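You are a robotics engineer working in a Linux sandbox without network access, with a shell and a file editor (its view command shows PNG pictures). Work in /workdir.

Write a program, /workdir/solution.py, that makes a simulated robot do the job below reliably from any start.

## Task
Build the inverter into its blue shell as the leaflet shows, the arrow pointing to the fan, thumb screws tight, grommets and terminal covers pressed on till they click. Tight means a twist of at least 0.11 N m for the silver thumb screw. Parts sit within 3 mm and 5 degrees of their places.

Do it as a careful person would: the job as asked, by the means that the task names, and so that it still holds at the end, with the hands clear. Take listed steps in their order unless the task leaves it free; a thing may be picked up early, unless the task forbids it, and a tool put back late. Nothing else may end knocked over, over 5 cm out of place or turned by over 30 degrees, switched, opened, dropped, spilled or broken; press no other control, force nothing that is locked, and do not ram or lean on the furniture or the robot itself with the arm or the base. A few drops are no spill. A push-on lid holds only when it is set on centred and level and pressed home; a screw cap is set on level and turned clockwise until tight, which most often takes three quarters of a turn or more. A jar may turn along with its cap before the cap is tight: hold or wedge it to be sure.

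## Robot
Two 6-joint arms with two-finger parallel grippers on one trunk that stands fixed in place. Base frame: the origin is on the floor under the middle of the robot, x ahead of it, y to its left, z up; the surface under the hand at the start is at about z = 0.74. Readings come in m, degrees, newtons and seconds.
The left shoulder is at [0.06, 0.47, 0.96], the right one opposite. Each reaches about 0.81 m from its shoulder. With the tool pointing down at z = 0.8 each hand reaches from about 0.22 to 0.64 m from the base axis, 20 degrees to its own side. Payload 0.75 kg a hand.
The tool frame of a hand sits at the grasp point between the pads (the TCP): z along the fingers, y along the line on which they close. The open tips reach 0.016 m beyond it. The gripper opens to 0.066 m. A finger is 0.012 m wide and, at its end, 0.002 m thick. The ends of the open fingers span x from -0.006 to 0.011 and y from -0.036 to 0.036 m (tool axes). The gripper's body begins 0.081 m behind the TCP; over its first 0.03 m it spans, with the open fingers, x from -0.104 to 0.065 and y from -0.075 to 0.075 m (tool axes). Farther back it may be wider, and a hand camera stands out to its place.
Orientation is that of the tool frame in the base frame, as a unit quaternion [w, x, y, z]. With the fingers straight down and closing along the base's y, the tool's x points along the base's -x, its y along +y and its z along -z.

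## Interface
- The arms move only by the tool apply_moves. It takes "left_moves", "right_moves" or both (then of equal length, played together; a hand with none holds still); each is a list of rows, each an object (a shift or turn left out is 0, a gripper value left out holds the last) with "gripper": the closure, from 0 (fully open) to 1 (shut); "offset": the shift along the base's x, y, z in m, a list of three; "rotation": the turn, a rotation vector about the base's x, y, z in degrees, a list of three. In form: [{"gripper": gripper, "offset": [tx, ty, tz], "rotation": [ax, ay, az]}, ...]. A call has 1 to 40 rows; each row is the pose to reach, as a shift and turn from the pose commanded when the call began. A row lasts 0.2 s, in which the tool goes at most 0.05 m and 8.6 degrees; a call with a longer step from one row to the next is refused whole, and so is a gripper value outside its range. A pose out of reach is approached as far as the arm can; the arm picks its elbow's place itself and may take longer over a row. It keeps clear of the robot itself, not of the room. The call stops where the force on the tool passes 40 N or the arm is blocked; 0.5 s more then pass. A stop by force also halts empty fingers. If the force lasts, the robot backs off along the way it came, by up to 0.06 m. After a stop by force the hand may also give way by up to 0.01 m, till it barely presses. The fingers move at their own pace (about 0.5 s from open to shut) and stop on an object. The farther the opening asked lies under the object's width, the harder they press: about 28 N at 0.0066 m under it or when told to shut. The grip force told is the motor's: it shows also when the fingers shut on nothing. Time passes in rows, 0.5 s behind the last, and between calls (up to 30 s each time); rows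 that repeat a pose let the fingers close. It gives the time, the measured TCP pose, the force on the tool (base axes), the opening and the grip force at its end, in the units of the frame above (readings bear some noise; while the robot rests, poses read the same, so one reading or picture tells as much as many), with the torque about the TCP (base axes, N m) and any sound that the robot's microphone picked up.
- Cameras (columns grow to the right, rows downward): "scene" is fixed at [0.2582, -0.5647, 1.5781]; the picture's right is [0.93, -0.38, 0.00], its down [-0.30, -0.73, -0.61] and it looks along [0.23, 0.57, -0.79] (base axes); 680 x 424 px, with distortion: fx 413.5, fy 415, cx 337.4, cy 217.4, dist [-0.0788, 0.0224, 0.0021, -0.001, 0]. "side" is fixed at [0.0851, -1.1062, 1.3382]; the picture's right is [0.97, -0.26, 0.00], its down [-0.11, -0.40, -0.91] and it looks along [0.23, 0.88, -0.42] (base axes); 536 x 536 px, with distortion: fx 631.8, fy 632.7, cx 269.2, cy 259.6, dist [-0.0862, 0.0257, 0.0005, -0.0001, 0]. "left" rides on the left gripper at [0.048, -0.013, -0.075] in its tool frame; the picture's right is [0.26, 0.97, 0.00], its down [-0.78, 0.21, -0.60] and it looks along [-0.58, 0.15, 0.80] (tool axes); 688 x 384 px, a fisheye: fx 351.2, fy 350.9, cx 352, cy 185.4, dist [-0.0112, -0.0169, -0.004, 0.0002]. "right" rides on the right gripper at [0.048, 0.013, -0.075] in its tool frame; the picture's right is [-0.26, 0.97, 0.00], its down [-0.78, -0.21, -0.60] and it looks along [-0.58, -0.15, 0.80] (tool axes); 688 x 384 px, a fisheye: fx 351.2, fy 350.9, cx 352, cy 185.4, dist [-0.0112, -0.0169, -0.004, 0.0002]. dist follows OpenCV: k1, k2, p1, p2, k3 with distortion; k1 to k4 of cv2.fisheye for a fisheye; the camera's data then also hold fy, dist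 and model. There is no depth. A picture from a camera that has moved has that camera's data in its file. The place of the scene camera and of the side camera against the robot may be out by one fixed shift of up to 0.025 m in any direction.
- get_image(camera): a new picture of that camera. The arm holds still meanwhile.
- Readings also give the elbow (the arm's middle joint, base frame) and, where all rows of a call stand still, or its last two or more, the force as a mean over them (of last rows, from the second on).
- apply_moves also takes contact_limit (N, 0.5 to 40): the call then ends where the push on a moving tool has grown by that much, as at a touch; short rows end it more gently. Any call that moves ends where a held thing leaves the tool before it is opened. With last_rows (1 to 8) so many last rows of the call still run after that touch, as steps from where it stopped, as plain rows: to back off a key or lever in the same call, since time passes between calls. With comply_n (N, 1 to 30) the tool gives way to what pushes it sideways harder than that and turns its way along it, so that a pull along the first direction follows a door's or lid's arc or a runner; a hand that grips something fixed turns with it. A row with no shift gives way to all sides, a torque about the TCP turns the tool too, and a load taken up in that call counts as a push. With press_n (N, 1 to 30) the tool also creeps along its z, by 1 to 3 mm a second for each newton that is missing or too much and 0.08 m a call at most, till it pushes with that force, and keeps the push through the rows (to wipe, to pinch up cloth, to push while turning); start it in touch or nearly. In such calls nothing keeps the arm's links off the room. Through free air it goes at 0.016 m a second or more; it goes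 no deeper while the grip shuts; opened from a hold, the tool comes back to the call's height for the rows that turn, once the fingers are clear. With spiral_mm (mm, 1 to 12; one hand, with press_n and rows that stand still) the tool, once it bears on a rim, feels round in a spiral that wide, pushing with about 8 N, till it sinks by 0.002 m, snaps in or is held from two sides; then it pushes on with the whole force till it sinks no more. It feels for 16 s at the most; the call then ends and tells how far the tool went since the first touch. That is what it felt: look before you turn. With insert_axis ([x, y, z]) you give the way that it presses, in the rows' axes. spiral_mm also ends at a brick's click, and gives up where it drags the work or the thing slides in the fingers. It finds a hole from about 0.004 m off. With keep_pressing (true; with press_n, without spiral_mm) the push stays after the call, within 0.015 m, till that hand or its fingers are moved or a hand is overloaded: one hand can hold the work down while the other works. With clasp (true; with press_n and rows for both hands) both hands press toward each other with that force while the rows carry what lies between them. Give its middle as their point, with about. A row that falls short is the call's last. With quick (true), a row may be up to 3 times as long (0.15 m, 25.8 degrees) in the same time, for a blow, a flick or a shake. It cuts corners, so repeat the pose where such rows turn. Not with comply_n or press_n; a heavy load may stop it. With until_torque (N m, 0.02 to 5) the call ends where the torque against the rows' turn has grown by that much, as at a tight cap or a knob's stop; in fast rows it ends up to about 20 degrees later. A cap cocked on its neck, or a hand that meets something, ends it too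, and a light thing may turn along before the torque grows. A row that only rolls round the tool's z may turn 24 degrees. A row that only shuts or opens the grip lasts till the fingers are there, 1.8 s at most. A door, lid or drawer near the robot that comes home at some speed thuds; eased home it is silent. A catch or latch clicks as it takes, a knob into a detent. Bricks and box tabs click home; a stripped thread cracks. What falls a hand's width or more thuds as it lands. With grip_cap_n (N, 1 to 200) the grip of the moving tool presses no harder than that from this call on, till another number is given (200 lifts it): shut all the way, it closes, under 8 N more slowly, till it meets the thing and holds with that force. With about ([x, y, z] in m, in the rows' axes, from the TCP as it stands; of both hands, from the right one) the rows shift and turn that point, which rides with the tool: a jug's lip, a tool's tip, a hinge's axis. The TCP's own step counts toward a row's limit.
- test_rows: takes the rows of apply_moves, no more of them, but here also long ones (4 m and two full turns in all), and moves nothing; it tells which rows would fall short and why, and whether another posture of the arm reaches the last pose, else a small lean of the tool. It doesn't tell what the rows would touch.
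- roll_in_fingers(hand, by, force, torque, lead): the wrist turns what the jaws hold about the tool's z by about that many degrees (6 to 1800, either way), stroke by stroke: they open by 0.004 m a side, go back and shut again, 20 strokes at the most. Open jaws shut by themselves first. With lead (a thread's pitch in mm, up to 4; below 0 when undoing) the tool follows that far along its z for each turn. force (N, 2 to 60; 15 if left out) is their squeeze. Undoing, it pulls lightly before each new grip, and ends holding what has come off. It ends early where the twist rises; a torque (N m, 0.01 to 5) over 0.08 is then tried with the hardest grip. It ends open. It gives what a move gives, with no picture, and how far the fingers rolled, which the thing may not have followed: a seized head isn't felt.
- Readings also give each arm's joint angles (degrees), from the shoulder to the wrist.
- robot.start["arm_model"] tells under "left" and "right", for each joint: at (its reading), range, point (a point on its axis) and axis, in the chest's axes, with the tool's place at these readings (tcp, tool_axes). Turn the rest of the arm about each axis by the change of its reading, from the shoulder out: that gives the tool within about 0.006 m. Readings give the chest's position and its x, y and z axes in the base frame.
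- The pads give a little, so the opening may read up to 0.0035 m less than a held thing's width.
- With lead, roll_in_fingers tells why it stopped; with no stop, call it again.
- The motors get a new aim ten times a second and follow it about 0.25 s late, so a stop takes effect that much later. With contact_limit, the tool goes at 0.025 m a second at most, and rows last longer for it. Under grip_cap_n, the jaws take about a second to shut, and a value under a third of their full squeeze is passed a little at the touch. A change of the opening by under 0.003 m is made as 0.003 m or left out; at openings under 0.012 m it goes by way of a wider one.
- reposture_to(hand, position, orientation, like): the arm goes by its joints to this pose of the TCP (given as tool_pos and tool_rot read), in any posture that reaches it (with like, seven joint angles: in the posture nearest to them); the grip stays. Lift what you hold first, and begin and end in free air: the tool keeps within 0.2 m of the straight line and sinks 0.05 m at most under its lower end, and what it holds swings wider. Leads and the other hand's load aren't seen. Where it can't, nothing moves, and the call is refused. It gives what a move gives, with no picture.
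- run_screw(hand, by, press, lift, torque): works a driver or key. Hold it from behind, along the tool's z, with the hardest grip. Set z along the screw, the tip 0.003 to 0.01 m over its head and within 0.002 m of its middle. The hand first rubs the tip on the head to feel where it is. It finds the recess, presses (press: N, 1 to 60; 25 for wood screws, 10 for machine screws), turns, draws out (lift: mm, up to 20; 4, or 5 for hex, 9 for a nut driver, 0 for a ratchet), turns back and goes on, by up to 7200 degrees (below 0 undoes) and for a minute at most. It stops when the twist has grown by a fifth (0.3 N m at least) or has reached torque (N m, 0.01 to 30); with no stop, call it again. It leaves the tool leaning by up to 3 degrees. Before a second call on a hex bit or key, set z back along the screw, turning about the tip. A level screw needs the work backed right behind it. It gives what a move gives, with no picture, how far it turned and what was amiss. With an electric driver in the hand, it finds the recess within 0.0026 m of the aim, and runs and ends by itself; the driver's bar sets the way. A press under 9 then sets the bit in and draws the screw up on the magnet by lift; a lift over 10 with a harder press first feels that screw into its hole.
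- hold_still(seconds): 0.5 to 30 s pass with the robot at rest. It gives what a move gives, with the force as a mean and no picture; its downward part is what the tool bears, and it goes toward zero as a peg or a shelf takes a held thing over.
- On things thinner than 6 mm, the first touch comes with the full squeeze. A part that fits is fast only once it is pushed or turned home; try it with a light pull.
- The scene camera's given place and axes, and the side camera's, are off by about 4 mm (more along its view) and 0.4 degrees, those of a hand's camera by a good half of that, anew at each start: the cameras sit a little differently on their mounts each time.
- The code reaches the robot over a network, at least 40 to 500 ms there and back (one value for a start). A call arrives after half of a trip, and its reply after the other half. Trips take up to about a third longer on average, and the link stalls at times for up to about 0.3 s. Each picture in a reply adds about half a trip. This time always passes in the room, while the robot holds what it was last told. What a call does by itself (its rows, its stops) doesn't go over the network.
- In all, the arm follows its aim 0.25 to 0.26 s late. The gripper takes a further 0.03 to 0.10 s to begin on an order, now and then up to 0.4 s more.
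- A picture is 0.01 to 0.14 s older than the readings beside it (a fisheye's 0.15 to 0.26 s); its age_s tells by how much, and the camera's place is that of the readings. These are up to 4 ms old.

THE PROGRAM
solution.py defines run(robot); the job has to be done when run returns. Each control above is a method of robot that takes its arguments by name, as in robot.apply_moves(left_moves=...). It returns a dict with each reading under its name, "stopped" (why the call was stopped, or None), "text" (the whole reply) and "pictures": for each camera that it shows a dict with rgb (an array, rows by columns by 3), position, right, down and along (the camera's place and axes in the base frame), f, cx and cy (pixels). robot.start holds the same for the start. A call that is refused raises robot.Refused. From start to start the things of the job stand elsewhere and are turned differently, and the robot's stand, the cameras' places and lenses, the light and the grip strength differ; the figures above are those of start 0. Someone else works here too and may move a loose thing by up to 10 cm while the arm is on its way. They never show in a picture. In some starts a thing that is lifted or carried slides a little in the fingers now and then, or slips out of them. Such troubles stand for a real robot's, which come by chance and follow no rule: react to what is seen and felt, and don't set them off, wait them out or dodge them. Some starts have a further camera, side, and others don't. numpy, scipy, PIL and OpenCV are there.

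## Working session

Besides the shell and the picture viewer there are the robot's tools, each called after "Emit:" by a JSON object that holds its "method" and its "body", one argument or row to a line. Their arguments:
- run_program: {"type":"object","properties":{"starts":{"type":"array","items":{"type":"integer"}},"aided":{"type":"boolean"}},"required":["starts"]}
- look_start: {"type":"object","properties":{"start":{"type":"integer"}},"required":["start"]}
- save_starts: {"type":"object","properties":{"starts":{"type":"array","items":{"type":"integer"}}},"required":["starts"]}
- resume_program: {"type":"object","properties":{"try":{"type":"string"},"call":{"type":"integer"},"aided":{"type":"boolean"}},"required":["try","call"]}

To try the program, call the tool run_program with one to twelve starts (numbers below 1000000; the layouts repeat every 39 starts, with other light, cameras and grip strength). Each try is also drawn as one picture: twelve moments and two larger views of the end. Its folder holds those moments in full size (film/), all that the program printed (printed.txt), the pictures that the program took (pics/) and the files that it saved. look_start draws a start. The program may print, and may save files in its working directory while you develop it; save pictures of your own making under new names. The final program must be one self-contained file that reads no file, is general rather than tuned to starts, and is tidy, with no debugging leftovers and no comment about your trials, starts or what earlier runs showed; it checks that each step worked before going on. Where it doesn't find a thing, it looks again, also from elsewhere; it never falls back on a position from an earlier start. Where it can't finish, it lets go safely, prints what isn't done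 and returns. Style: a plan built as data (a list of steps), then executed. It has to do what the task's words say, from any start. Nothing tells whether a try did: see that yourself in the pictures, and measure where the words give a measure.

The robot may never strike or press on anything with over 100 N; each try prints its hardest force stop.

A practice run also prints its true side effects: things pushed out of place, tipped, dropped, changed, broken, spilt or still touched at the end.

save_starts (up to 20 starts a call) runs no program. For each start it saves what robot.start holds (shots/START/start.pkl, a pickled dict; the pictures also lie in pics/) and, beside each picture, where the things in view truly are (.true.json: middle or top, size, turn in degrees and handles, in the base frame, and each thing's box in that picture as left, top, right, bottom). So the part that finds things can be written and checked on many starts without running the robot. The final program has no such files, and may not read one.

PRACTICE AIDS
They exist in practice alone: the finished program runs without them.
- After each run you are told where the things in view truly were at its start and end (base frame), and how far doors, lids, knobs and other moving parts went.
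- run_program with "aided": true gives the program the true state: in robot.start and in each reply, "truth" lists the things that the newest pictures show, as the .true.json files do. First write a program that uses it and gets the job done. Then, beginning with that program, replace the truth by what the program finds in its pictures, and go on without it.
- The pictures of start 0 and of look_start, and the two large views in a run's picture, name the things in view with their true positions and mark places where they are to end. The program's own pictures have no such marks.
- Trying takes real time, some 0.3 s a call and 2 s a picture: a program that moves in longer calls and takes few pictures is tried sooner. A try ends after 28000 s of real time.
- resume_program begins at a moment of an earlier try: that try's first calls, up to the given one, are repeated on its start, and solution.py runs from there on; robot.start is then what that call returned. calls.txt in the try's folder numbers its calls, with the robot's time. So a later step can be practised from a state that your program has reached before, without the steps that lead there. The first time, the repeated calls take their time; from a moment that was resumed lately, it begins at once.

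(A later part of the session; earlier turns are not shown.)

```bash
cd /workdir; ls; ls src exp; wc -c src/*; grep -c . /tmp/dry/v/a.txt; grep -n -i "trouble" /tmp/dry/v/a.txt | head -20; ps aux | grep python | head
```

```text
__pycache__
build.py
dbg.py
dev.py
dr.sh
dry.py
ed.py
exp
lay.py
m.py
mont.py
old
pics
prof.py
r1.py
r2.py
r3.py
r4.py
r5.py
r6.py
runs
shots
solution.py
src
start0
t1.py
t2.py
t3.py
t4.py
t5.py
t6.py
t7.py
t8.py
t9.py
tab.py
truthpose.py
v
exp:
aid.py
common.py
e1.py
e2.py
e3.py
e4.py
e5.py
e6.py
e7.py
e8.py
fine.py
hook.py
jit.py
old_arm.py
s1.py
views.py

src:
a_geom.py
b_model.py
c_view.py
d_fit.py
e_parts.py
f_arm.py
g_world.py
h_arm.py
i_cell.py
j_find.py
l_ways.py
m_stance.py
n_skill.py
o_fit.py
p_plan.py
  2826 src/a_geom.py
  5478 src/b_model.py
  5006 src/c_view.py
  4980 src/d_fit.py
 13035 src/e_parts.py
  3292 src/f_arm.py
  6325 src/g_world.py
 10930 src/h_arm.py
  8915 src/i_cell.py
  7754 src/j_find.py
  8748 src/l_ways.py
 10054 src/m_stance.py
  9715 src/n_skill.py
    71 src/o_fit.py
  2924 src/p_plan.py
100053 total
17
15:11 N=3112 33s worst=0.6 groL groL [sheL>0.43,0.06/90 0.1,0.1] groL [sheL>0.44,0.02/-60 0.1,0.2] groR linL15 cirL theL fanR30 outR10 uppR30 [scrR>strip 1.7,1.3] scrR [scrR>0.58,-0.40 0.0,0.0] [scrR>strip 0.6,1.1] scrL [scrR>0.61,-0.40 0.0,0.0] [scrR>strip 0.6,1.1] scrL [scrL*>0.30,0.20 0.0,0.0] [scrL*>0.30,0.20 0.0,0.0] [scrL*>0.30,0.20 0.0,0.0] [scrL*>0.30,0.20 0.0,0.0] [scrL*>0.30,0.20 0.0,0.0] TROUBLE there is no way to bring the thumb screw 
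agent     7645  0.0  0.0   3528  2412 ?        S    02:31   0:00 xargs -P2 -n4 nice python dry.py
agent     7720  0.0  0.0   4320  2696 ?        S    02:37   0:00 grep python
```

```bash
cd /workdir; cat src/a_geom.py src/b_model.py src/c_view.py
```

```text
import itertools
from collections import namedtuple
from dataclasses import dataclass
from functools import cache, cached_property

import cv2
import numpy as np
from scipy.linalg import block_diag
from scipy.sparse import coo_matrix
from scipy.sparse.csgraph import dijkstra
from scipy.spatial import ConvexHull
from scipy.spatial.transform import Rotation

MM = 0.001
TABLE = 0.74
X, Y, Z = np.eye(3)


class Trouble(Exception):
    """Something went otherwise than planned."""


# ---------------------------------------------------------------- poses (4 x 4 matrices)

def pose(p=(0, 0, 0), R=None):
    T = np.eye(4)
    T[:3, 3] = p
    if R is not None:
        T[:3, :3] = R
    return T


def shift(x=0.0, y=0.0, z=0.0):
    return pose((x, y, z))


def turn(axis, degrees):
    a = np.radians(degrees)
    K = skew(axis)
    return pose(R=np.eye(3) + np.sin(a) * K + (1 - np.cos(a)) * K @ K)


def skew(v):
    return np.array([[0, -v[2], v[1]], [v[2], 0, -v[0]], [-v[1], v[0], 0]], float)


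def inv(T):
    return pose(-T[:3, :3].T @ T[:3, 3], T[:3, :3].T)


def apply(T, points):
    return np.asarray(points, float) @ T[:3, :3].T + T[:3, 3]


def twist(T):
    """A pose as six numbers: its shift and its rotation vector (radians)."""
    return np.r_[T[:3, 3], cv2.Rodrigues(np.ascontiguousarray(T[:3, :3]))[0].ravel()]


def untwist(v):
    return pose(v[:3], cv2.Rodrigues(np.array(v[3:], float))[0])


def unit(v):
    return v / (np.linalg.norm(v, axis=-1, keepdims=True) + 1e-12)


def norm(v):
    return float(np.linalg.norm(v))


def angle_between(a, b):
    return float(np.degrees(np.arccos(np.clip(unit(a) @ unit(b), -1, 1))))


def gap_between(A, B):
    """How far apart two poses are, in metres and degrees."""
    v = twist(inv(A) @ B)
    return norm(v[:3]), np.degrees(norm(v[3:]))


def heading(v):
    return float(np.degrees(np.arctan2(v[1], v[0])))


def wrap(degrees):
    return (degrees + 180.0) % 360.0 - 180.0


def flat(x, y, yaw=0.0, z=TABLE):
    return shift(x, y, z) @ turn(Z, yaw)


def spins(T, count):
    """The poses that look the same for a part with that many like sides about its z."""
    return np.array([T @ turn(Z, 360 * k / count) for k in range(count)])


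def blend(A, B, t):
    """The pose a fraction t of the way from A to B."""
    return A @ untwist(t * twist(inv(A) @ B))


def adjoint(T):
    """Turns a twist in a frame into the same twist as seen from where that frame has the pose T."""
    return np.block([[T[:3, :3], skew(T[:3, 3]) @ T[:3, :3]], [np.zeros((3, 3)), T[:3, :3]]])


def doubt(mm, degrees):
    """A covariance of a twist from its spreads along and about the three axes."""
    return np.diag(np.r_[np.ones(3) * mm * MM, np.radians(np.ones(3) * degrees)] ** 2)


def carried(T, covariance):
    return adjoint(T) @ covariance @ adjoint(T).T


# ---------------------------------------------------------------- shapes of things

class Solid:
    """A convex piece of one paint. Edges flatter than `crease` show only in outline."""

    def __init__(self, corners, paint, crease=35, drawn=True):
        self.corners = np.array(corners, float) * MM
        self.paint, self.drawn = paint, drawn
        hull = ConvexHull(self.corners)
        eq = hull.equations
        self.planes = eq[np.unique(eq.round(6), axis=0, return_index=True)[1]]
        self.edges = []
        for i, (face, around) in enumerate(zip(hull.simplices, hull.neighbors)):
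            for k, j in enumerate(around):
                bend = eq[i, :3] @ eq[j, :3]
                if j > i and bend < 0.99999:
                    a, b = self.corners[np.delete(face, k)]
                    self.edges.append((a, b, eq[i, :3], eq[j, :3], bend < np.cos(np.radians(crease))))


def box(x, y, z, paint, **more):
    return Solid(list(itertools.product(x, y, z)), paint, **more)


def lathe(centre, profile, paint, axis=2, sides=24, **more):
    """A turned piece: `profile` lists (place along the axis, radius) in mm."""
    a = np.arange(sides) * 2 * np.pi / sides
    rings = [np.c_[r * np.cos(a), r * np.sin(a), np.full(sides, h)] for h, r in profile]
    return Solid(np.roll(np.vstack(rings), axis + 1, axis=1) + centre, paint, **more)


class Shape:
    """A thing made of solids, with points sampled along its edges."""

    def __init__(self, solids, spacing=2.0):
        self.solids, self.spacing = solids, spacing * MM
        self.planes = np.vstack([s.planes for s in solids])
        self.first = np.cumsum([0] + [len(s.planes) for s in solids[:-1]])
        self.paints = np.array([s.paint for s in solids] + [""])
        self.corners = np.vstack([s.corners for s in solids])
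        self.low, self.high = self.corners.min(axis=0), self.corners.max(axis=0)
        self.middle, self.radius = (self.low + self.high) / 2, norm(self.high - self.low) / 2

    def depth(self, points):
        """Roughly the distance of each point from the shape; below zero inside it."""
        d = points @ self.planes[:, :3].T + self.planes[:, 3]
        return np.maximum.reduceat(d, self.first, axis=1).min(axis=1)

    def cast(self, eye, rays):
        """For each ray from the eye: how far it gets, the solid it meets (-1 for none), the normal there."""
        height = (self.planes[:, :3] @ eye + self.planes[:, 3]).astype(np.float32)
        slope = rays.astype(np.float32) @ self.planes[:, :3].T.astype(np.float32)
        slope[np.abs(slope) < 1e-9] = 1e-9
        t = -height / slope
        enter = np.maximum.reduceat(np.where(slope < 0, t, 0), self.first, axis=1)
        leave = np.minimum.reduceat(np.where(slope > 0, t, np.inf), self.first, axis=1)
        enter[enter >= leave] = np.inf
        far = enter.min(axis=1)
        face = np.abs(t - np.minimum(far, 9.0)[:, None]).argmin(axis=1)
        return far, np.where(np.isfinite(far), enter.argmin(axis=1), -1), self.planes[face, :3]

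    @cached_property
    def probes(self):
        """Points along all edges, for telling how near the shape comes to another."""
        step = min(3 * self.spacing, self.radius / 2)
        points = np.vstack([np.linspace(a, b, int(norm(b - a) / step) + 2) for s in self.solids for a, b, *_ in s.edges])
        return points[np.unique((points / (step / 3)).round(), axis=0, return_index=True)[1]]

    @cached_property
    def hull(self):
        return self.corners[ConvexHull(self.corners).vertices]

    @cached_property
    def footprint(self):
        """Points that stand for the ground which the shape takes up."""
        grid = np.mgrid[self.low[0]:self.high[0]:0.014, self.low[1]:self.high[1]:0.014, 0:1].reshape(3, -1).T + (0, 0, 1.8 * MM)
        points = np.vstack([self.hull, self.probes, grid[self.depth(grid) < 0]])
        level = points[:, :2] if self.radius > 0.02 else points
        return np.float32(points[np.unique((level / 0.008).round(), axis=0, return_index=True)[1]])

    @cached_property
    def samples(self):
        rows = []
        for k, solid in enumerate(self.solids):
            for a, b, n1, n2, sharp in solid.edges if solid.drawn else ():
                count = max(1, round(norm(b - a) / self.spacing))
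                for t in (np.arange(count) + 0.5) / count:
                    rows.append(np.r_[a + t * (b - a), unit(b - a), n1, n2, sharp, k])
        return np.array(rows)

    def outline(self, eye):
        """The edge samples that can be seen from the eye: their rows in `samples`."""
        s = self.samples
        rays = s[:, :3] - eye
        front1, front2 = (rays * s[:, 6:9]).sum(1) < 0, (rays * s[:, 9:12]).sum(1) < 0
        index = np.flatnonzero(np.where(s[:, 12] > 0, front1 | front2, front1 ^ front2))
        length = np.linalg.norm(rays[index], axis=1)
        return index[self.cast(eye, rays[index] / length[:, None])[0] > length - 0.3 * MM]


def separation(a, at_a, b, at_b, far):
    """Roughly the distance between two shapes at two poses, told up to `far`."""
    nearest = far
    if norm(apply(at_a, a.middle) - apply(at_b, b.middle)) < a.radius + b.radius + far:
        for one, other, T in ((a, b, inv(at_b) @ at_a), (b, a, inv(at_a) @ at_b)):
            P = apply(T, one.probes)
            P = P[((P > other.low - far) & (P < other.high + far)).all(axis=1)]
            if len(P):
                nearest = min(nearest, other.depth(P).min())
    return nearest


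# ---------------------------------------------------------------- pictures

class View:
    """A picture with its lens; `T` is the camera's pose in the base frame. `greys` gathers what grey looks like to that camera."""

    def __init__(self, picture, greys=None):
        self.rgb = picture["rgb"]
        self.some = self.rgb[2::6, 2::6].reshape(-1, 3) + np.float32(1)
        self.greys = [] if greys is None else greys
        if len(self.greys) < 12:
            self.greys.append(unit(self.grey(np.array([0.95, 1.0, 1.02]), 0.14)))
        self.f = np.array([picture["f"], picture.get("fy", picture["f"])])
        self.c = np.array([picture["cx"], picture["cy"]])
        self.dist = np.array(picture.get("dist", np.zeros(5)), float)
        self.fisheye = picture.get("model") == "fisheye"
        self.size = np.array(self.rgb.shape[1::-1])
        axes = np.c_[picture["right"], picture["down"], picture["along"]]
        self.T = pose(picture["position"], Rotation.from_matrix(axes).as_matrix())
        self.clear = np.ones(self.rgb.shape[:2], np.uint8)

    def pixels(self, P):
        """Where points given in the camera's frame fall in the picture."""
        k = self.dist
        if self.fisheye:
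            r = np.hypot(P[..., 0], P[..., 1]) + 1e-12
            t = np.arctan2(r, P[..., 2])
            u = np.minimum(t, 1.25) ** 2
            bent = t * (1 + u * (k[0] + u * (k[1] + u * (k[2] + u * k[3]))))
            return P[..., :2] * (bent / r)[..., None] * self.f + self.c
        x, y = np.moveaxis(P[..., :2] / np.maximum(P[..., 2:], 1e-3), -1, 0)
        u = np.minimum(x * x + y * y, 1.5)
        g = 1 + u * (k[0] + u * (k[1] + u * k[4]))
        bent = np.stack([x * g + 2 * k[2] * x * y + k[3] * (u + 2 * x * x),
                         y * g + 2 * k[3] * x * y + k[2] * (u + 2 * y * y)], -1)
        return bent * self.f + self.c

    def rays(self, uv):
        """Unit rays in the camera's frame through pixels."""
        K = np.array([[self.f[0], 0, self.c[0]], [0, self.f[1], self.c[1]], [0, 0, 1]])
        undo = cv2.fisheye.undistortPoints if self.fisheye else cv2.undistortPoints
        xy = undo(np.array(uv, float).reshape(-1, 1, 2), K, self.dist).reshape(-1, 2)
        return unit(np.c_[xy, np.ones(len(xy))])

    def project(self, points):
        return self.pixels(apply(inv(self.T), points))

    def on_level(self, uv, z):
        """Where the rays through pixels meet the level z."""
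        rays = self.rays(uv) @ self.T[:3, :3].T
        return self.T[:3, 3] + rays * ((z - self.T[2, 3]) / np.minimum(rays[:, 2:], -1e-3))

    def sample(self, image, uv):
        uv = np.asarray(uv, np.float32)
        uv = uv if uv.ndim == 3 else uv[None]
        return cv2.remap(image, uv[..., 0], uv[..., 1], cv2.INTER_LINEAR)

    def grey(self, cast, tolerance):
        """The colours of the brighter pixels that are grey under a colour cast."""
        some = self.some / cast
        bright = some.mean(axis=1)
        grey = (np.ptp(some, axis=1) < tolerance * bright) & (bright > max(70, 0.5 * np.percentile(bright, 85)))
        return np.vstack([self.some[grey], np.tile(160 * cast, (40, 1))])

    @cached_property
    def colour(self):
        """The picture, smoothed and scaled so that the grey bench is about (1, 1, 1)."""
        cast = np.median(np.vstack(self.greys), axis=0) * np.sqrt(3)
        return cv2.GaussianBlur(self.rgb.astype(np.float32), (0, 0), 0.7) / np.float32(cast * np.median(self.grey(cast, 0.08) / cast))


# Each paint: its hue (degrees) and how far that may be off, its range of saturation, its range of brightness.
PAINTS = {
    "blue": (221, 12, (0.42, 1.0), (0.12, 9.0)),
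    "yellow": (52, 13, (0.35, 1.0), (0.55, 9.0)),
    "brass": (42, 12, (0.2, 1.0), (0.15, 9.0)),
    "wood": (30, 8, (0.38, 1.0), (0.15, 9.0)),
    "red": (356, 12, (0.50, 1.0), (0.30, 9.0)),
    "pink": (342, 14, (0.17, 0.62), (0.65, 9.0)),
    "green": (140, 32, (0.28, 1.0), (0.10, 9.0)),
    "pale": (66, 26, (0.08, 0.30), (0.75, 9.0)),
    "silver": (0, 180, (0.0, 0.30), (0.3, 9.0)),
    "white": (0, 180, (0.0, 0.20), (1.05, 9.0)),
    "copper": (26, 8, (0.40, 1.0), (0.3, 9.0)),
    "black": (0, 180, (0.0, 0.42), (0.0, 0.52)),
    "bench": (0, 180, (0.0, 0.11), (0.5, 1.45)),
    "paper": (0, 180, (0.0, 0.22), (1.3, 9.0)),
    "any": (0, 180, (0.0, 1.0), (0.0, 9.0)),
}


def likeness(paint, colour):
    """How well colours (last axis) suit a paint, from 0 to 1."""
    hue, spread, saturation, brightness = PAINTS[paint]
    h, s, v = np.moveaxis(cv2.cvtColor(np.ascontiguousarray(colour, np.float32), cv2.COLOR_RGB2HSV), -1, 0)

    def ramp(x):
        return np.clip(0.5 + x, 0, 1)

    return (ramp((1.5 * spread - np.abs(wrap(h - hue))) / spread)
            * ramp((s - saturation[0]) / (0.5 * saturation[0]) if saturation[0] else 1) * ramp((saturation[1] - s) / 0.15 if saturation[1] < 1 else 1)
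            * ramp((v - brightness[0]) / (0.5 * brightness[0]) if brightness[0] else 1) * ramp((brightness[1] - v) / 0.3))
```

```bash
cd /workdir; cat src/d_fit.py src/e_parts.py
```

```text
# ---------------------------------------------------------------- fitting a shape to a picture

Edges = namedtuple("Edges", "index points normals targets weights bold")
Fit = namedtuple("Fit", "T cover seen spread")


def find_edges(view, shape, seen_as, reach, hidden_by=()):
    """Search `reach` pixels to both sides of each visible edge sample for that edge in the picture.

    `seen_as` is the shape's pose in the camera's frame; `hidden_by` lists other (shape, pose) pairs there.
    """
    eye = inv(seen_as)[:3, 3]
    index = shape.outline(eye)
    P = apply(seen_as, shape.samples[index, :3])
    uv = view.pixels(P)
    along = view.pixels(P + 0.1 * MM * shape.samples[index, 3:6] @ seen_as[:3, :3].T) - uv
    normals = unit(along[:, ::-1] * (1, -1))
    keep = (P[:, 2] > 0.01) & ((uv > 3) & (uv < view.size - 4)).all(axis=1)
    if keep.any():
        keep[keep] = view.sample(view.clear, uv[keep])[0] > 0
    for other, T in hidden_by:
        keep &= other.cast(inv(T)[:3, 3], unit(P) @ T[:3, :3])[0] > np.linalg.norm(P, axis=1) - MM
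    index, uv, normals = index[keep], uv[keep], normals[keep]
    if not len(index):
        return Edges(index, np.zeros((0, 3)), normals, uv, np.zeros(0), np.zeros(0, bool))

    (far_a, a, face_a), (far_b, b, face_b) = (
        shape.cast(eye, view.rays(uv + side * normals) @ seen_as[:3, :3]) for side in (-1.5, 1.5))
    paint_a, paint_b = shape.paints[a], shape.paints[b]
    bold = paint_a != paint_b
    creased = (a >= 0) & ((face_a * face_b).sum(axis=1) < 0.85) & (reach <= 2)
    keep = bold | creased
    index, uv, normals, paint_a, paint_b, bold = (x[keep] for x in (index, uv, normals, paint_a, paint_b, bold))
    if not len(index):
        return Edges(index, np.zeros((0, 3)), normals, uv, np.zeros(0), bold)

    steps = np.arange(-reach - 2, reach + 3)
    line = uv[:, None] + steps[:, None] * normals[:, None]
    colour = view.sample(view.colour, line)
    clear = view.sample(view.clear, line) > 0
    change = np.linalg.norm(colour[:, 2:] - colour[:, :-2], axis=2)
    before, here, after = change[:, :-2], change[:, 1:-1], change[:, 2:]
    score = np.tanh(here / 0.12) * ((here >= before) & (here > after) & clear[:, :-4] & clear[:, 4:])
    for paint in set(paint_a[bold]) | set(paint_b[bold]):
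        if paint:
            like = likeness(paint, colour)
            for own, other, inner, outer in ((paint_a, paint_b, like[:, :-4], like[:, 4:]),
                                             (paint_b, paint_a, like[:, 4:], like[:, :-4])):
                rows = bold & (own == paint)
                score[rows] *= inner[rows]
                rows &= other == ""
                score[rows] *= 1 - 0.85 * outer[rows]
    best = (score * np.exp(-0.5 * (steps[2:-2] / (reach + 0.5)) ** 2)).argmax(axis=1)
    pick = np.arange(len(index)), best
    fine = 0.5 * (after[pick] - before[pick]) / np.maximum(2 * here[pick] - before[pick] - after[pick], 1e-6)
    targets = uv + (steps[2:-2][best] + np.clip(fine, -0.5, 0.5))[:, None] * normals
    weights = np.where(score[pick] > 0.12, score[pick], 0) * np.where(bold, 1.0, 0.3)
    return Edges(index, shape.samples[index, :3], normals, targets, weights, bold)


def edge_misfit(view, seen_as, edges):
    """How far each edge lies off in pixels, and how that changes with a twist of the shape."""
    P = apply(seen_as, edges.points)
    uv = view.pixels(P)
    pull = np.stack([((view.pixels(P + 1e-5 * axis) - uv) * edges.normals).sum(axis=1)
                     for axis in seen_as[:3, :3].T], axis=1) / 1e-5
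    return ((edges.targets - uv) * edges.normals).sum(axis=1), np.c_[pull, np.cross(edges.points, pull)]


def fit_shape(view, shape, guess, spread, reaches=(14, 10, 6, 4, 2, 2), hidden_by=(), start=None):
    """Fit a shape's pose (base frame) to a picture, given a guess and its covariance in the shape's frame."""
    to_camera = inv(view.T)
    hidden_by = [(other, to_camera @ T) for other, T in hidden_by]
    expected = to_camera @ guess
    seen_as = expected if start is None else to_camera @ start
    prior = information = np.linalg.inv(spread)
    cover = seen = 0
    for reach in reaches:
        edges = find_edges(view, shape, seen_as, reach, hidden_by)
        seen = int(edges.bold.sum())
        if (edges.weights > 0).sum() < 6:
            return Fit(view.T @ seen_as, 0.0, seen, spread)
        for scale in (max(0.5, reach / 2), max(0.5, reach / 4), max(0.5, reach / 6)):
            miss, J = edge_misfit(view, seen_as, edges)
            w = edges.weights / (1 + (miss / scale) ** 2) ** 2 / (1 + scale ** 2)
            information = prior + J.T @ (w[:, None] * J)
            step = np.linalg.solve(information, J.T @ (w * miss) - prior @ twist(inv(expected) @ seen_as))
            seen_as = seen_as @ untwist(step)
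        cover = float(((np.abs(miss) < max(1.0, reach / 3)) & (edges.weights > 0) & edges.bold).sum()) / max(seen, 1)
    return Fit(view.T @ seen_as, cover, seen, np.linalg.inv(information))


# ---------------------------------------------------------------- the hand (tool frame, mm)

FINGER_TRAVEL = 66.0


def finger(side, gap, drawn=True):
    corners = [(9, 0, 16), (-0.9, 0, 16), (9, 1.8, 16), (-0.9, 1.8, 16),
               (20, 4.9, -40), (-19.7, 4.9, -40), (21.6, 21, -40), (-5, 21, -40)]
    return Solid([(x, side * (gap / 2 + y), z) for x, y, z in corners], "black", crease=179, drawn=drawn)


def knuckle(side, gap):
    y = side * (gap / 2 + np.array([6.0, 25.0]))
    root = [(x, side * (gap / 2 + b), z) for x, b, z in
            [(20, 4.9, -38), (-19.5, 4.7, -38), (21.6, 20.6, -38), (-5, 21, -38),
             (23, 6, -55), (-26, 6, -55), (23, 27, -55), (-8, 27, -55),
             (24, 7, -81), (-26, 8, -81), (24, 33, -81), (-8, 33, -81)]]
    return [Solid(root, "black", drawn=False),
            lathe((23, 0, -54), [(y[0], 8.5), (y[1], 9.8)], "black", axis=1, sides=12, drawn=False)]


@cache
def fingers(gap):
    """The two fingers at an opening in mm."""
    return Shape([finger(1, gap), finger(-1, gap)] + knuckle(1, gap) + knuckle(-1, gap), 1.0)


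HAND_BODY = Shape([box((-35, 35), (-80, 80), (-115, -76), "black"), box((25, 70), (-30, 30), (-105, -65), "black"),
                   box((-110, -30), (-30, 30), (-145, -88), "black"), box((-48, 48), (-45, 45), (-245, -115), "black")], 5.0)
DECK = Shape([box((-100, 189), (-700, 700), (768, 830), "black")], 10.0)


# ---------------------------------------------------------------- the parts (own frames, mm)

CORNERS = list(itertools.product((1, -1), repeat=2))


def lower_shell():
    """Origin under the middle; the arrow lies on the flange at -y and points to -x."""
    solids = [box((-118, 118), (-46, 46), (0, 2), "blue"), box((-48.1, 8.3), (-68.1, -51.8), (8.5, 8.6), "yellow")]
    for a in (1, -1):
        solids += [box((-118, 118), (a * 43, a * 46), (0, 29.6), "blue"), box((-95, 95), (a * 46, a * 72), (0, 8.5), "blue"),
                   box((-85, 85), (a * 36.2, a * 43), (0, 4.9), "blue"), box((a * 85, a * 87.7), (-43, 43), (0, 10.1), "blue")]
    for a, b in CORNERS:
        solids += [lathe((a * 101, b * 37.5, 0), [(2, 4.27), (59, 4.27)], "brass", sides=12),
                   lathe((a * 101, b * 37.5, 0), [(59, 2.0), (59.1, 2.0)], "black", sides=12),
                   lathe((a * 70, b * 61, 0), [(8.5, 4.0), (8.6, 4.0)], "black", sides=12),
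                   box((a * 115.5, a * 118), (b * 39.9, b * 43), (0, 29.6), "blue"),
                   box((a * 107.7, a * 110.3), (b * 39.9, b * 43), (0, 29.6), "blue")]
    return Shape(solids, 2.0)


def upper_shell():
    solids = [box((-118, 118), (-46, 46), (28.9, 30.9), "blue")]
    solids += [box((-118, 118), (a * 43, a * 46), (0, 28.9), "blue") for a in (1, -1)]
    solids += [box((-73, 73), (y - 0.8, y + 0.8), (30.9, 42), "blue") for y in (-20, -12, -4, 4, 12, 20)]
    solids += [lathe((a * 101, b * 37.5, 0), [(30.9, 2.6), (31, 2.6)], "any", sides=12) for a, b in CORNERS]
    return Shape(solids, 2.0)


def fan_end():
    """Origin in the middle of the plate's lower edge; +y is inward, the red terminal at +x."""
    solids = [box((-42.5, 42.5), (-1, 1), (0, 55), "black"), box((-19.4, 19.4), (1, 14.4), (5, 42.3), "black"),
              lathe((0, 0, 22), [(-2.2, 18), (-1, 18)], "any", axis=1, sides=12, drawn=False)]
    for x, paint in ((27.1, "red"), (-27.1, "black")):
        solids += [lathe((x, 0, 42), [(-1, 7.1), (-22.5, 6.8), (-24, 5.3)], paint, axis=1, sides=16, crease=60),
                   lathe((x, 0, 42), [(1, 4.3), (8.8, 4.3)], "brass", axis=1, sides=8, crease=60)]
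    return Shape(solids, 1.5)


def outlet_end():
    """Origin in the middle of the plate's lower edge; +y is inward."""
    return Shape([box((-42.5, 42.5), (-1, 1), (0, 55), "black"), box((-33.1, 20.1), (-5.5, -1), (2.7, 49.1), "black"),
                  box((-30.8, -9.4), (1, 18.6), (5.3, 45.9), "black"), box((-3.7, 17.6), (1, 18.6), (5.3, 45.9), "black"),
                  box((22.6, 30), (-4.4, -1), (28.5, 45.4), "red"), box((22.1, 30.5), (1, 5.9), (28.5, 45.4), "black")], 1.5)


def circuit_board():
    """Origin on the bench under the middle; the heat sink is at -x, +y."""
    solids = [box((-84, 84), (-41.1, 41.1), (1.5, 3.1), "green"), box((-54.9, 10.9), (18.85, 40.8), (27.3, 47.5), "white"),
              box((-54.9, 10.9), (18.85, 22), (3.1, 27.3), "white", drawn=False),
              box((-44.4, -0.7), (-10.3, 4), (47.1, 47.4), "yellow"), box((-44.1, -1), (-10.3, 4), (3.1, 47.1), "black", drawn=False),
              box((-44.4, -44.1), (-10.3, 4), (7, 47.4), "yellow"), box((-1, -0.7), (-10.3, 4), (7, 47.4), "yellow"),
              box((-35.4, -9.7), (-17.3, 12), (10, 39.4), "any", drawn=False), box((16, 74), (-41, -36), (3.1, 22), "any", drawn=False),
              lathe((74.5, -15.7, 21.9), [(-7.4, 14.2), (-3.4, 18.2), (3.4, 18.2), (7.4, 14.2)], "copper", axis=0, sides=14, crease=90),
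              box((55.7, 78.9), (5, 13.8), (3.1, 23.4), "red")]
    for x, y, radius, top in ((4, -31.1, 7, 38.3), (-66.3, -17.5, 5.7, 29.5), (-66.3, -0.2, 5.7, 29.5)):
        solids += [lathe((x, y, 0), [(3.1, radius + 0.6), (top - 0.1, radius + 0.6)], "black", sides=12, drawn=False),
                   lathe((x, y, 0), [(top - 0.1, radius), (top, radius)], "white", sides=12)]
    return Shape(solids, 2.0)


def liner():
    return Shape([box((-83.5, 83.5), (-34, 34), (0, 1), "pale")]
                 + [box((-83.5, 83.5), (a * 33.2, a * 34), (1, 4), "pale") for a in (1, -1)], 2.0)


def pad():
    return Shape([box((-30, 30), (-10, 10), (-1.5, 1.5), "pink")], 1.5)


def grommet():
    """Origin in the middle of the head, the peg along -z. So it is with the screw and the covers."""
    return Shape([lathe((0, 0, 0), [(-4.3, 7.5), (4.3, 7.5)], "black"), lathe((0, 0, 0), [(-12.7, 3.6), (-4.3, 3.6)], "black", sides=12),
                  lathe((0, 0, 0), [(4.3, 3.05), (4.5, 3.05)], "brass", sides=16)], 1.0)


def screw():
    return Shape([lathe((0, 0, 0), [(-4.5, 7.4), (4.5, 7.4)], "silver"), lathe((0, 0, 0), [(-7.5, 3.5), (-4.5, 3.5)], "silver", sides=12),
                  lathe((0, 0, 0), [(-17.5, 1.5), (-7.5, 1.5)], "silver", sides=12)], 0.7)


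def cover(paint):
    return Shape([lathe((0, 0, 0), [(-9.5, 9.4), (9.5, 9.4)], paint)], 1.0)


# ---------------------------------------------------------------- what else is on the bench

def strip():
    """The wooden strip along x, with four small holes and four large ones."""
    return Shape([box((-136, 136), (-13, 13), (0, 14), "wood")]
                 + [lathe((x, 0, 0), [(14, r), (14.1, r)], "any", sides=12) for x, r in STRIP_HOLES], 3.0)


STRIP_HOLES = [(x, 4.5 if x > 0 else 2.5) for x in range(-119, 120, 34)]


def rack():
    """The rack in which the two ends stand, along x, at y = 37.5 and -37.5."""
    return Shape([box((-48, 48), (-67, 67), (0, 3), "wood")]
                 + [box((a * 40.5, a * 46), (b * 32.5, b * 42.5), (3, 16), "wood") for a, b in CORNERS], 3.0)


def stand():
    """The stand of the liner (at y = -35) and the pad (at y = 50)."""
    return Shape([box((-50, 50), (-70, 70), (0, 3), "wood"), box((-44, 44), (-55, -15), (3, 15), "wood", drawn=False)]
                 + [box((a * 12, a * 20), (44, 56), (3, 16), "wood") for a in (1, -1)], 3.0)


def leaflet():
    """The room that the leaflet takes up. Origin in the middle of its foot; it leans back towards +x."""
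    return Shape([Solid([(x, y, z) for x, z in ((-10, 0), (140, 270), (200, 0)) for y in (-232, 232)], "any")], 8.0)


# ---------------------------------------------------------------- how things may rest and be held

Rest = namedtuple("Rest", "T lying turns rise lean")  # turns: yaws worth trying; rise, lean: doubt in mm, degrees
Grasp = namedtuple("Grasp", "T width opening cost")  # T: the tool's pose on the part; width (0: unknown), opening in mm
PINCH = np.array([4, 0, 16]) * MM  # the middle of the fingertips' ends, in the tool frame
TILTS = (0, 15, -15, 30, -30)


@dataclass(eq=False)
class Kind:
    """A sort of thing. It is put down in its first rest; a match counts from the score `sure`, a fit from the cover `least`.

    It looks the same from `sides` sides about its z, and with `faces` = 2 also upside down.
    `mark` (a place, its half width, its paint) tells one end from the other where the outline does not.
    """
    name: str
    shape: Shape
    rests: list
    sure: float
    grasps: list = ()
    count: int = 1
    sides: int = 1
    faces: int = 1
    mark: tuple = None
    least: float = 0.4

    @property
    def small(self):
        return self.shape.radius < 0.02

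    @property
    def rise(self):
        """How far it is lifted straight up before it may go another way."""
        return 0.014 if self.small else 0.028

    @cached_property
    def rough_grasps(self):
        """Grasps across a round thing that lies on its side, in any direction. They are only good for putting it elsewhere."""
        grasps = []
        for angle in range(0, 360, 15):
            closing = turn(Z, angle)[:3, 0]
            centre = 0 if abs(closing[1]) < 0.75 else -self.shape.middle[2] / MM
            grasps += pinches((0, centre, 0), (closing,), 0, 5, (0, 25, -25, 42, -42, 55, -55), self.shape.radius * 1.7 / MM + abs(centre) + 2, 0, True)
        return [g._replace(T=turn(X, -90) @ g.T) for g in grasps]

    def alike(self, T, lying=False):
        """The poses in which it looks as it does in T. A round thing that lies is held by its level diameter only."""
        return np.vstack([spins(T @ turn(X, 180 * k), 2 if lying and self.small else self.sides) for k in range(self.faces)])


def resting(tip, height, turns, rise=0.3, lean=0.15):
    return Rest(shift(z=height * MM) @ turn(X, tip), tip > 30, turns, rise, lean)


def pinches(point, closings, width, depth, tilts=TILTS, spare=12, cost=0.0, shallow=False):
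    """Grasps of a spot `width` mm across, at tilts about the closing line, the fingertips `depth` mm past the spot.

    With `shallow`, no corner of a tilted fingertip goes deeper than that.
    """
    grasps = []
    for y, tilt in itertools.product(closings, tilts):
        past = (depth - 5 * abs(np.sin(np.radians(tilt)))) / np.cos(np.radians(tilt)) if shallow else depth
        T = pose(np.array(point) * MM, np.c_[np.cross(y, -Z), y, -Z]) @ turn(Y, tilt) @ pose(past * MM * Z - PINCH)
        grasps.append(Grasp(T, width, min(width + spare, FINGER_TRAVEL), cost))
    return grasps


def plate_pinches(y, width, height):
    return pinches((0, y, height), (Y, -Y), width, 0, (0, 10, -10, 20, -20, 30, -30, 40, -40), 14)


def wall_pinches(x, y, cost):
    return pinches((x, y, 29.6), (Y, -Y), 3, 17, cost=cost)


TWIRL = Grasp(turn(X, 180) @ shift(z=-0.0135), 14.8, 28, 0)  # a thumb screw from above, on the axis of the wrist
LOWER = Kind("lower shell", lower_shell(), [resting(0, 0, 44)], 0.35,
             wall_pinches(0, 44.5, 0) + wall_pinches(0, -44.5, 0) + wall_pinches(-27, -44.5, 0.3) + wall_pinches(36, 44.5, 0.5),
             mark=((-20, -60, 8.6), 14, "yellow"))
UPPER = Kind("upper shell", upper_shell(), [resting(0, 0, 44)], 0.35, pinches((0, 0, 42), (Y,), 41.6, 8, spare=14), sides=2)
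BOARD = Kind("circuit board", circuit_board(), [resting(0, 0, 36)], 0.1, pinches((-22.5, -3.2, 47.4), (X, -X), 43.7, 17), least=0.25)
LINER = Kind("liner", liner(), [resting(0, 0, 36), resting(0, 16, 36, 1, 0.5)], 0.4,
             [g for x in (0, -30, 30) for g in pinches((x, 33.6, 4), (Y, -Y), 0.8, 2.3, (0, 15, -15), 11, abs(x) / 60, True)], sides=2)
PAD = Kind("thermal pad", pad(),
           [resting(0, 1.5, 24, 3, 6), resting(0, 17.5, 24, 2, 3), resting(45, 11, 24, 3, 12), resting(80, 13, 24, 3, 12)], 0.25,
           pinches((0, 0, 1.5), (Y,), 20, 2.6, shallow=True)
           + pinches((0, 0, 0), (X,), 60, 1.2, TILTS + (45, -45), cost=1.0, shallow=True), sides=2, faces=2)
FAN = Kind("fan end", fan_end(), [resting(0, 3, 24, 1, 2)], 0.35, plate_pinches(6.1, 16.6, 30))
OUTLET = Kind("outlet end", outlet_end(), [resting(0, 3, 24, 1, 2)], 0.3, plate_pinches(6.55, 24.1, 32))
GROMMET = Kind("grommet", grommet(), [resting(0, 12.7, 1, 2.5, 1), resting(80, 7.5, 16, 1.5, 15)], 0.3,
               pinches((0, 0, 0), (X,), 15, 3, TILTS + (45, -45, 60, -60, 80, -80, 110, -110), 10), count=4, sides=24)
SCREW = Kind("thumb screw", screw(), [resting(90, 7.4, 24, 0.3, 1), resting(0, 21, 1, 0.7, 4)], 0.3,
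             pinches((0, 0, 0), (X,), 14.8, 3, (35, -35, 45, -45, 55, -55, 70, -70, 90, -90, 110, -110, 125, -125, 140, -140), 10) + [TWIRL],
             count=4, sides=24)
RED_COVER, BLACK_COVER = (Kind(paint + " cover", cover(paint), [resting(0, 9.5, 1), resting(90, 9.4, 12)], 0.4,
                               pinches((0, 0, 1), (X,), 18.8, 3, (0, 20, -20, 35, -35, 45, -45, 55, -55, 80, -80)), sides=24)
                          for paint in ("red", "black"))
STRIP = Kind("strip", strip(), [resting(0, 0, 72)], 0.3, mark=((-85, 0, 14), 5, "wood"))
RACK = Kind("rack", rack(), [resting(0, 0, 36)], 0.1)
STAND = Kind("stand", stand(), [resting(0, 0, 36)], 0.1)
```

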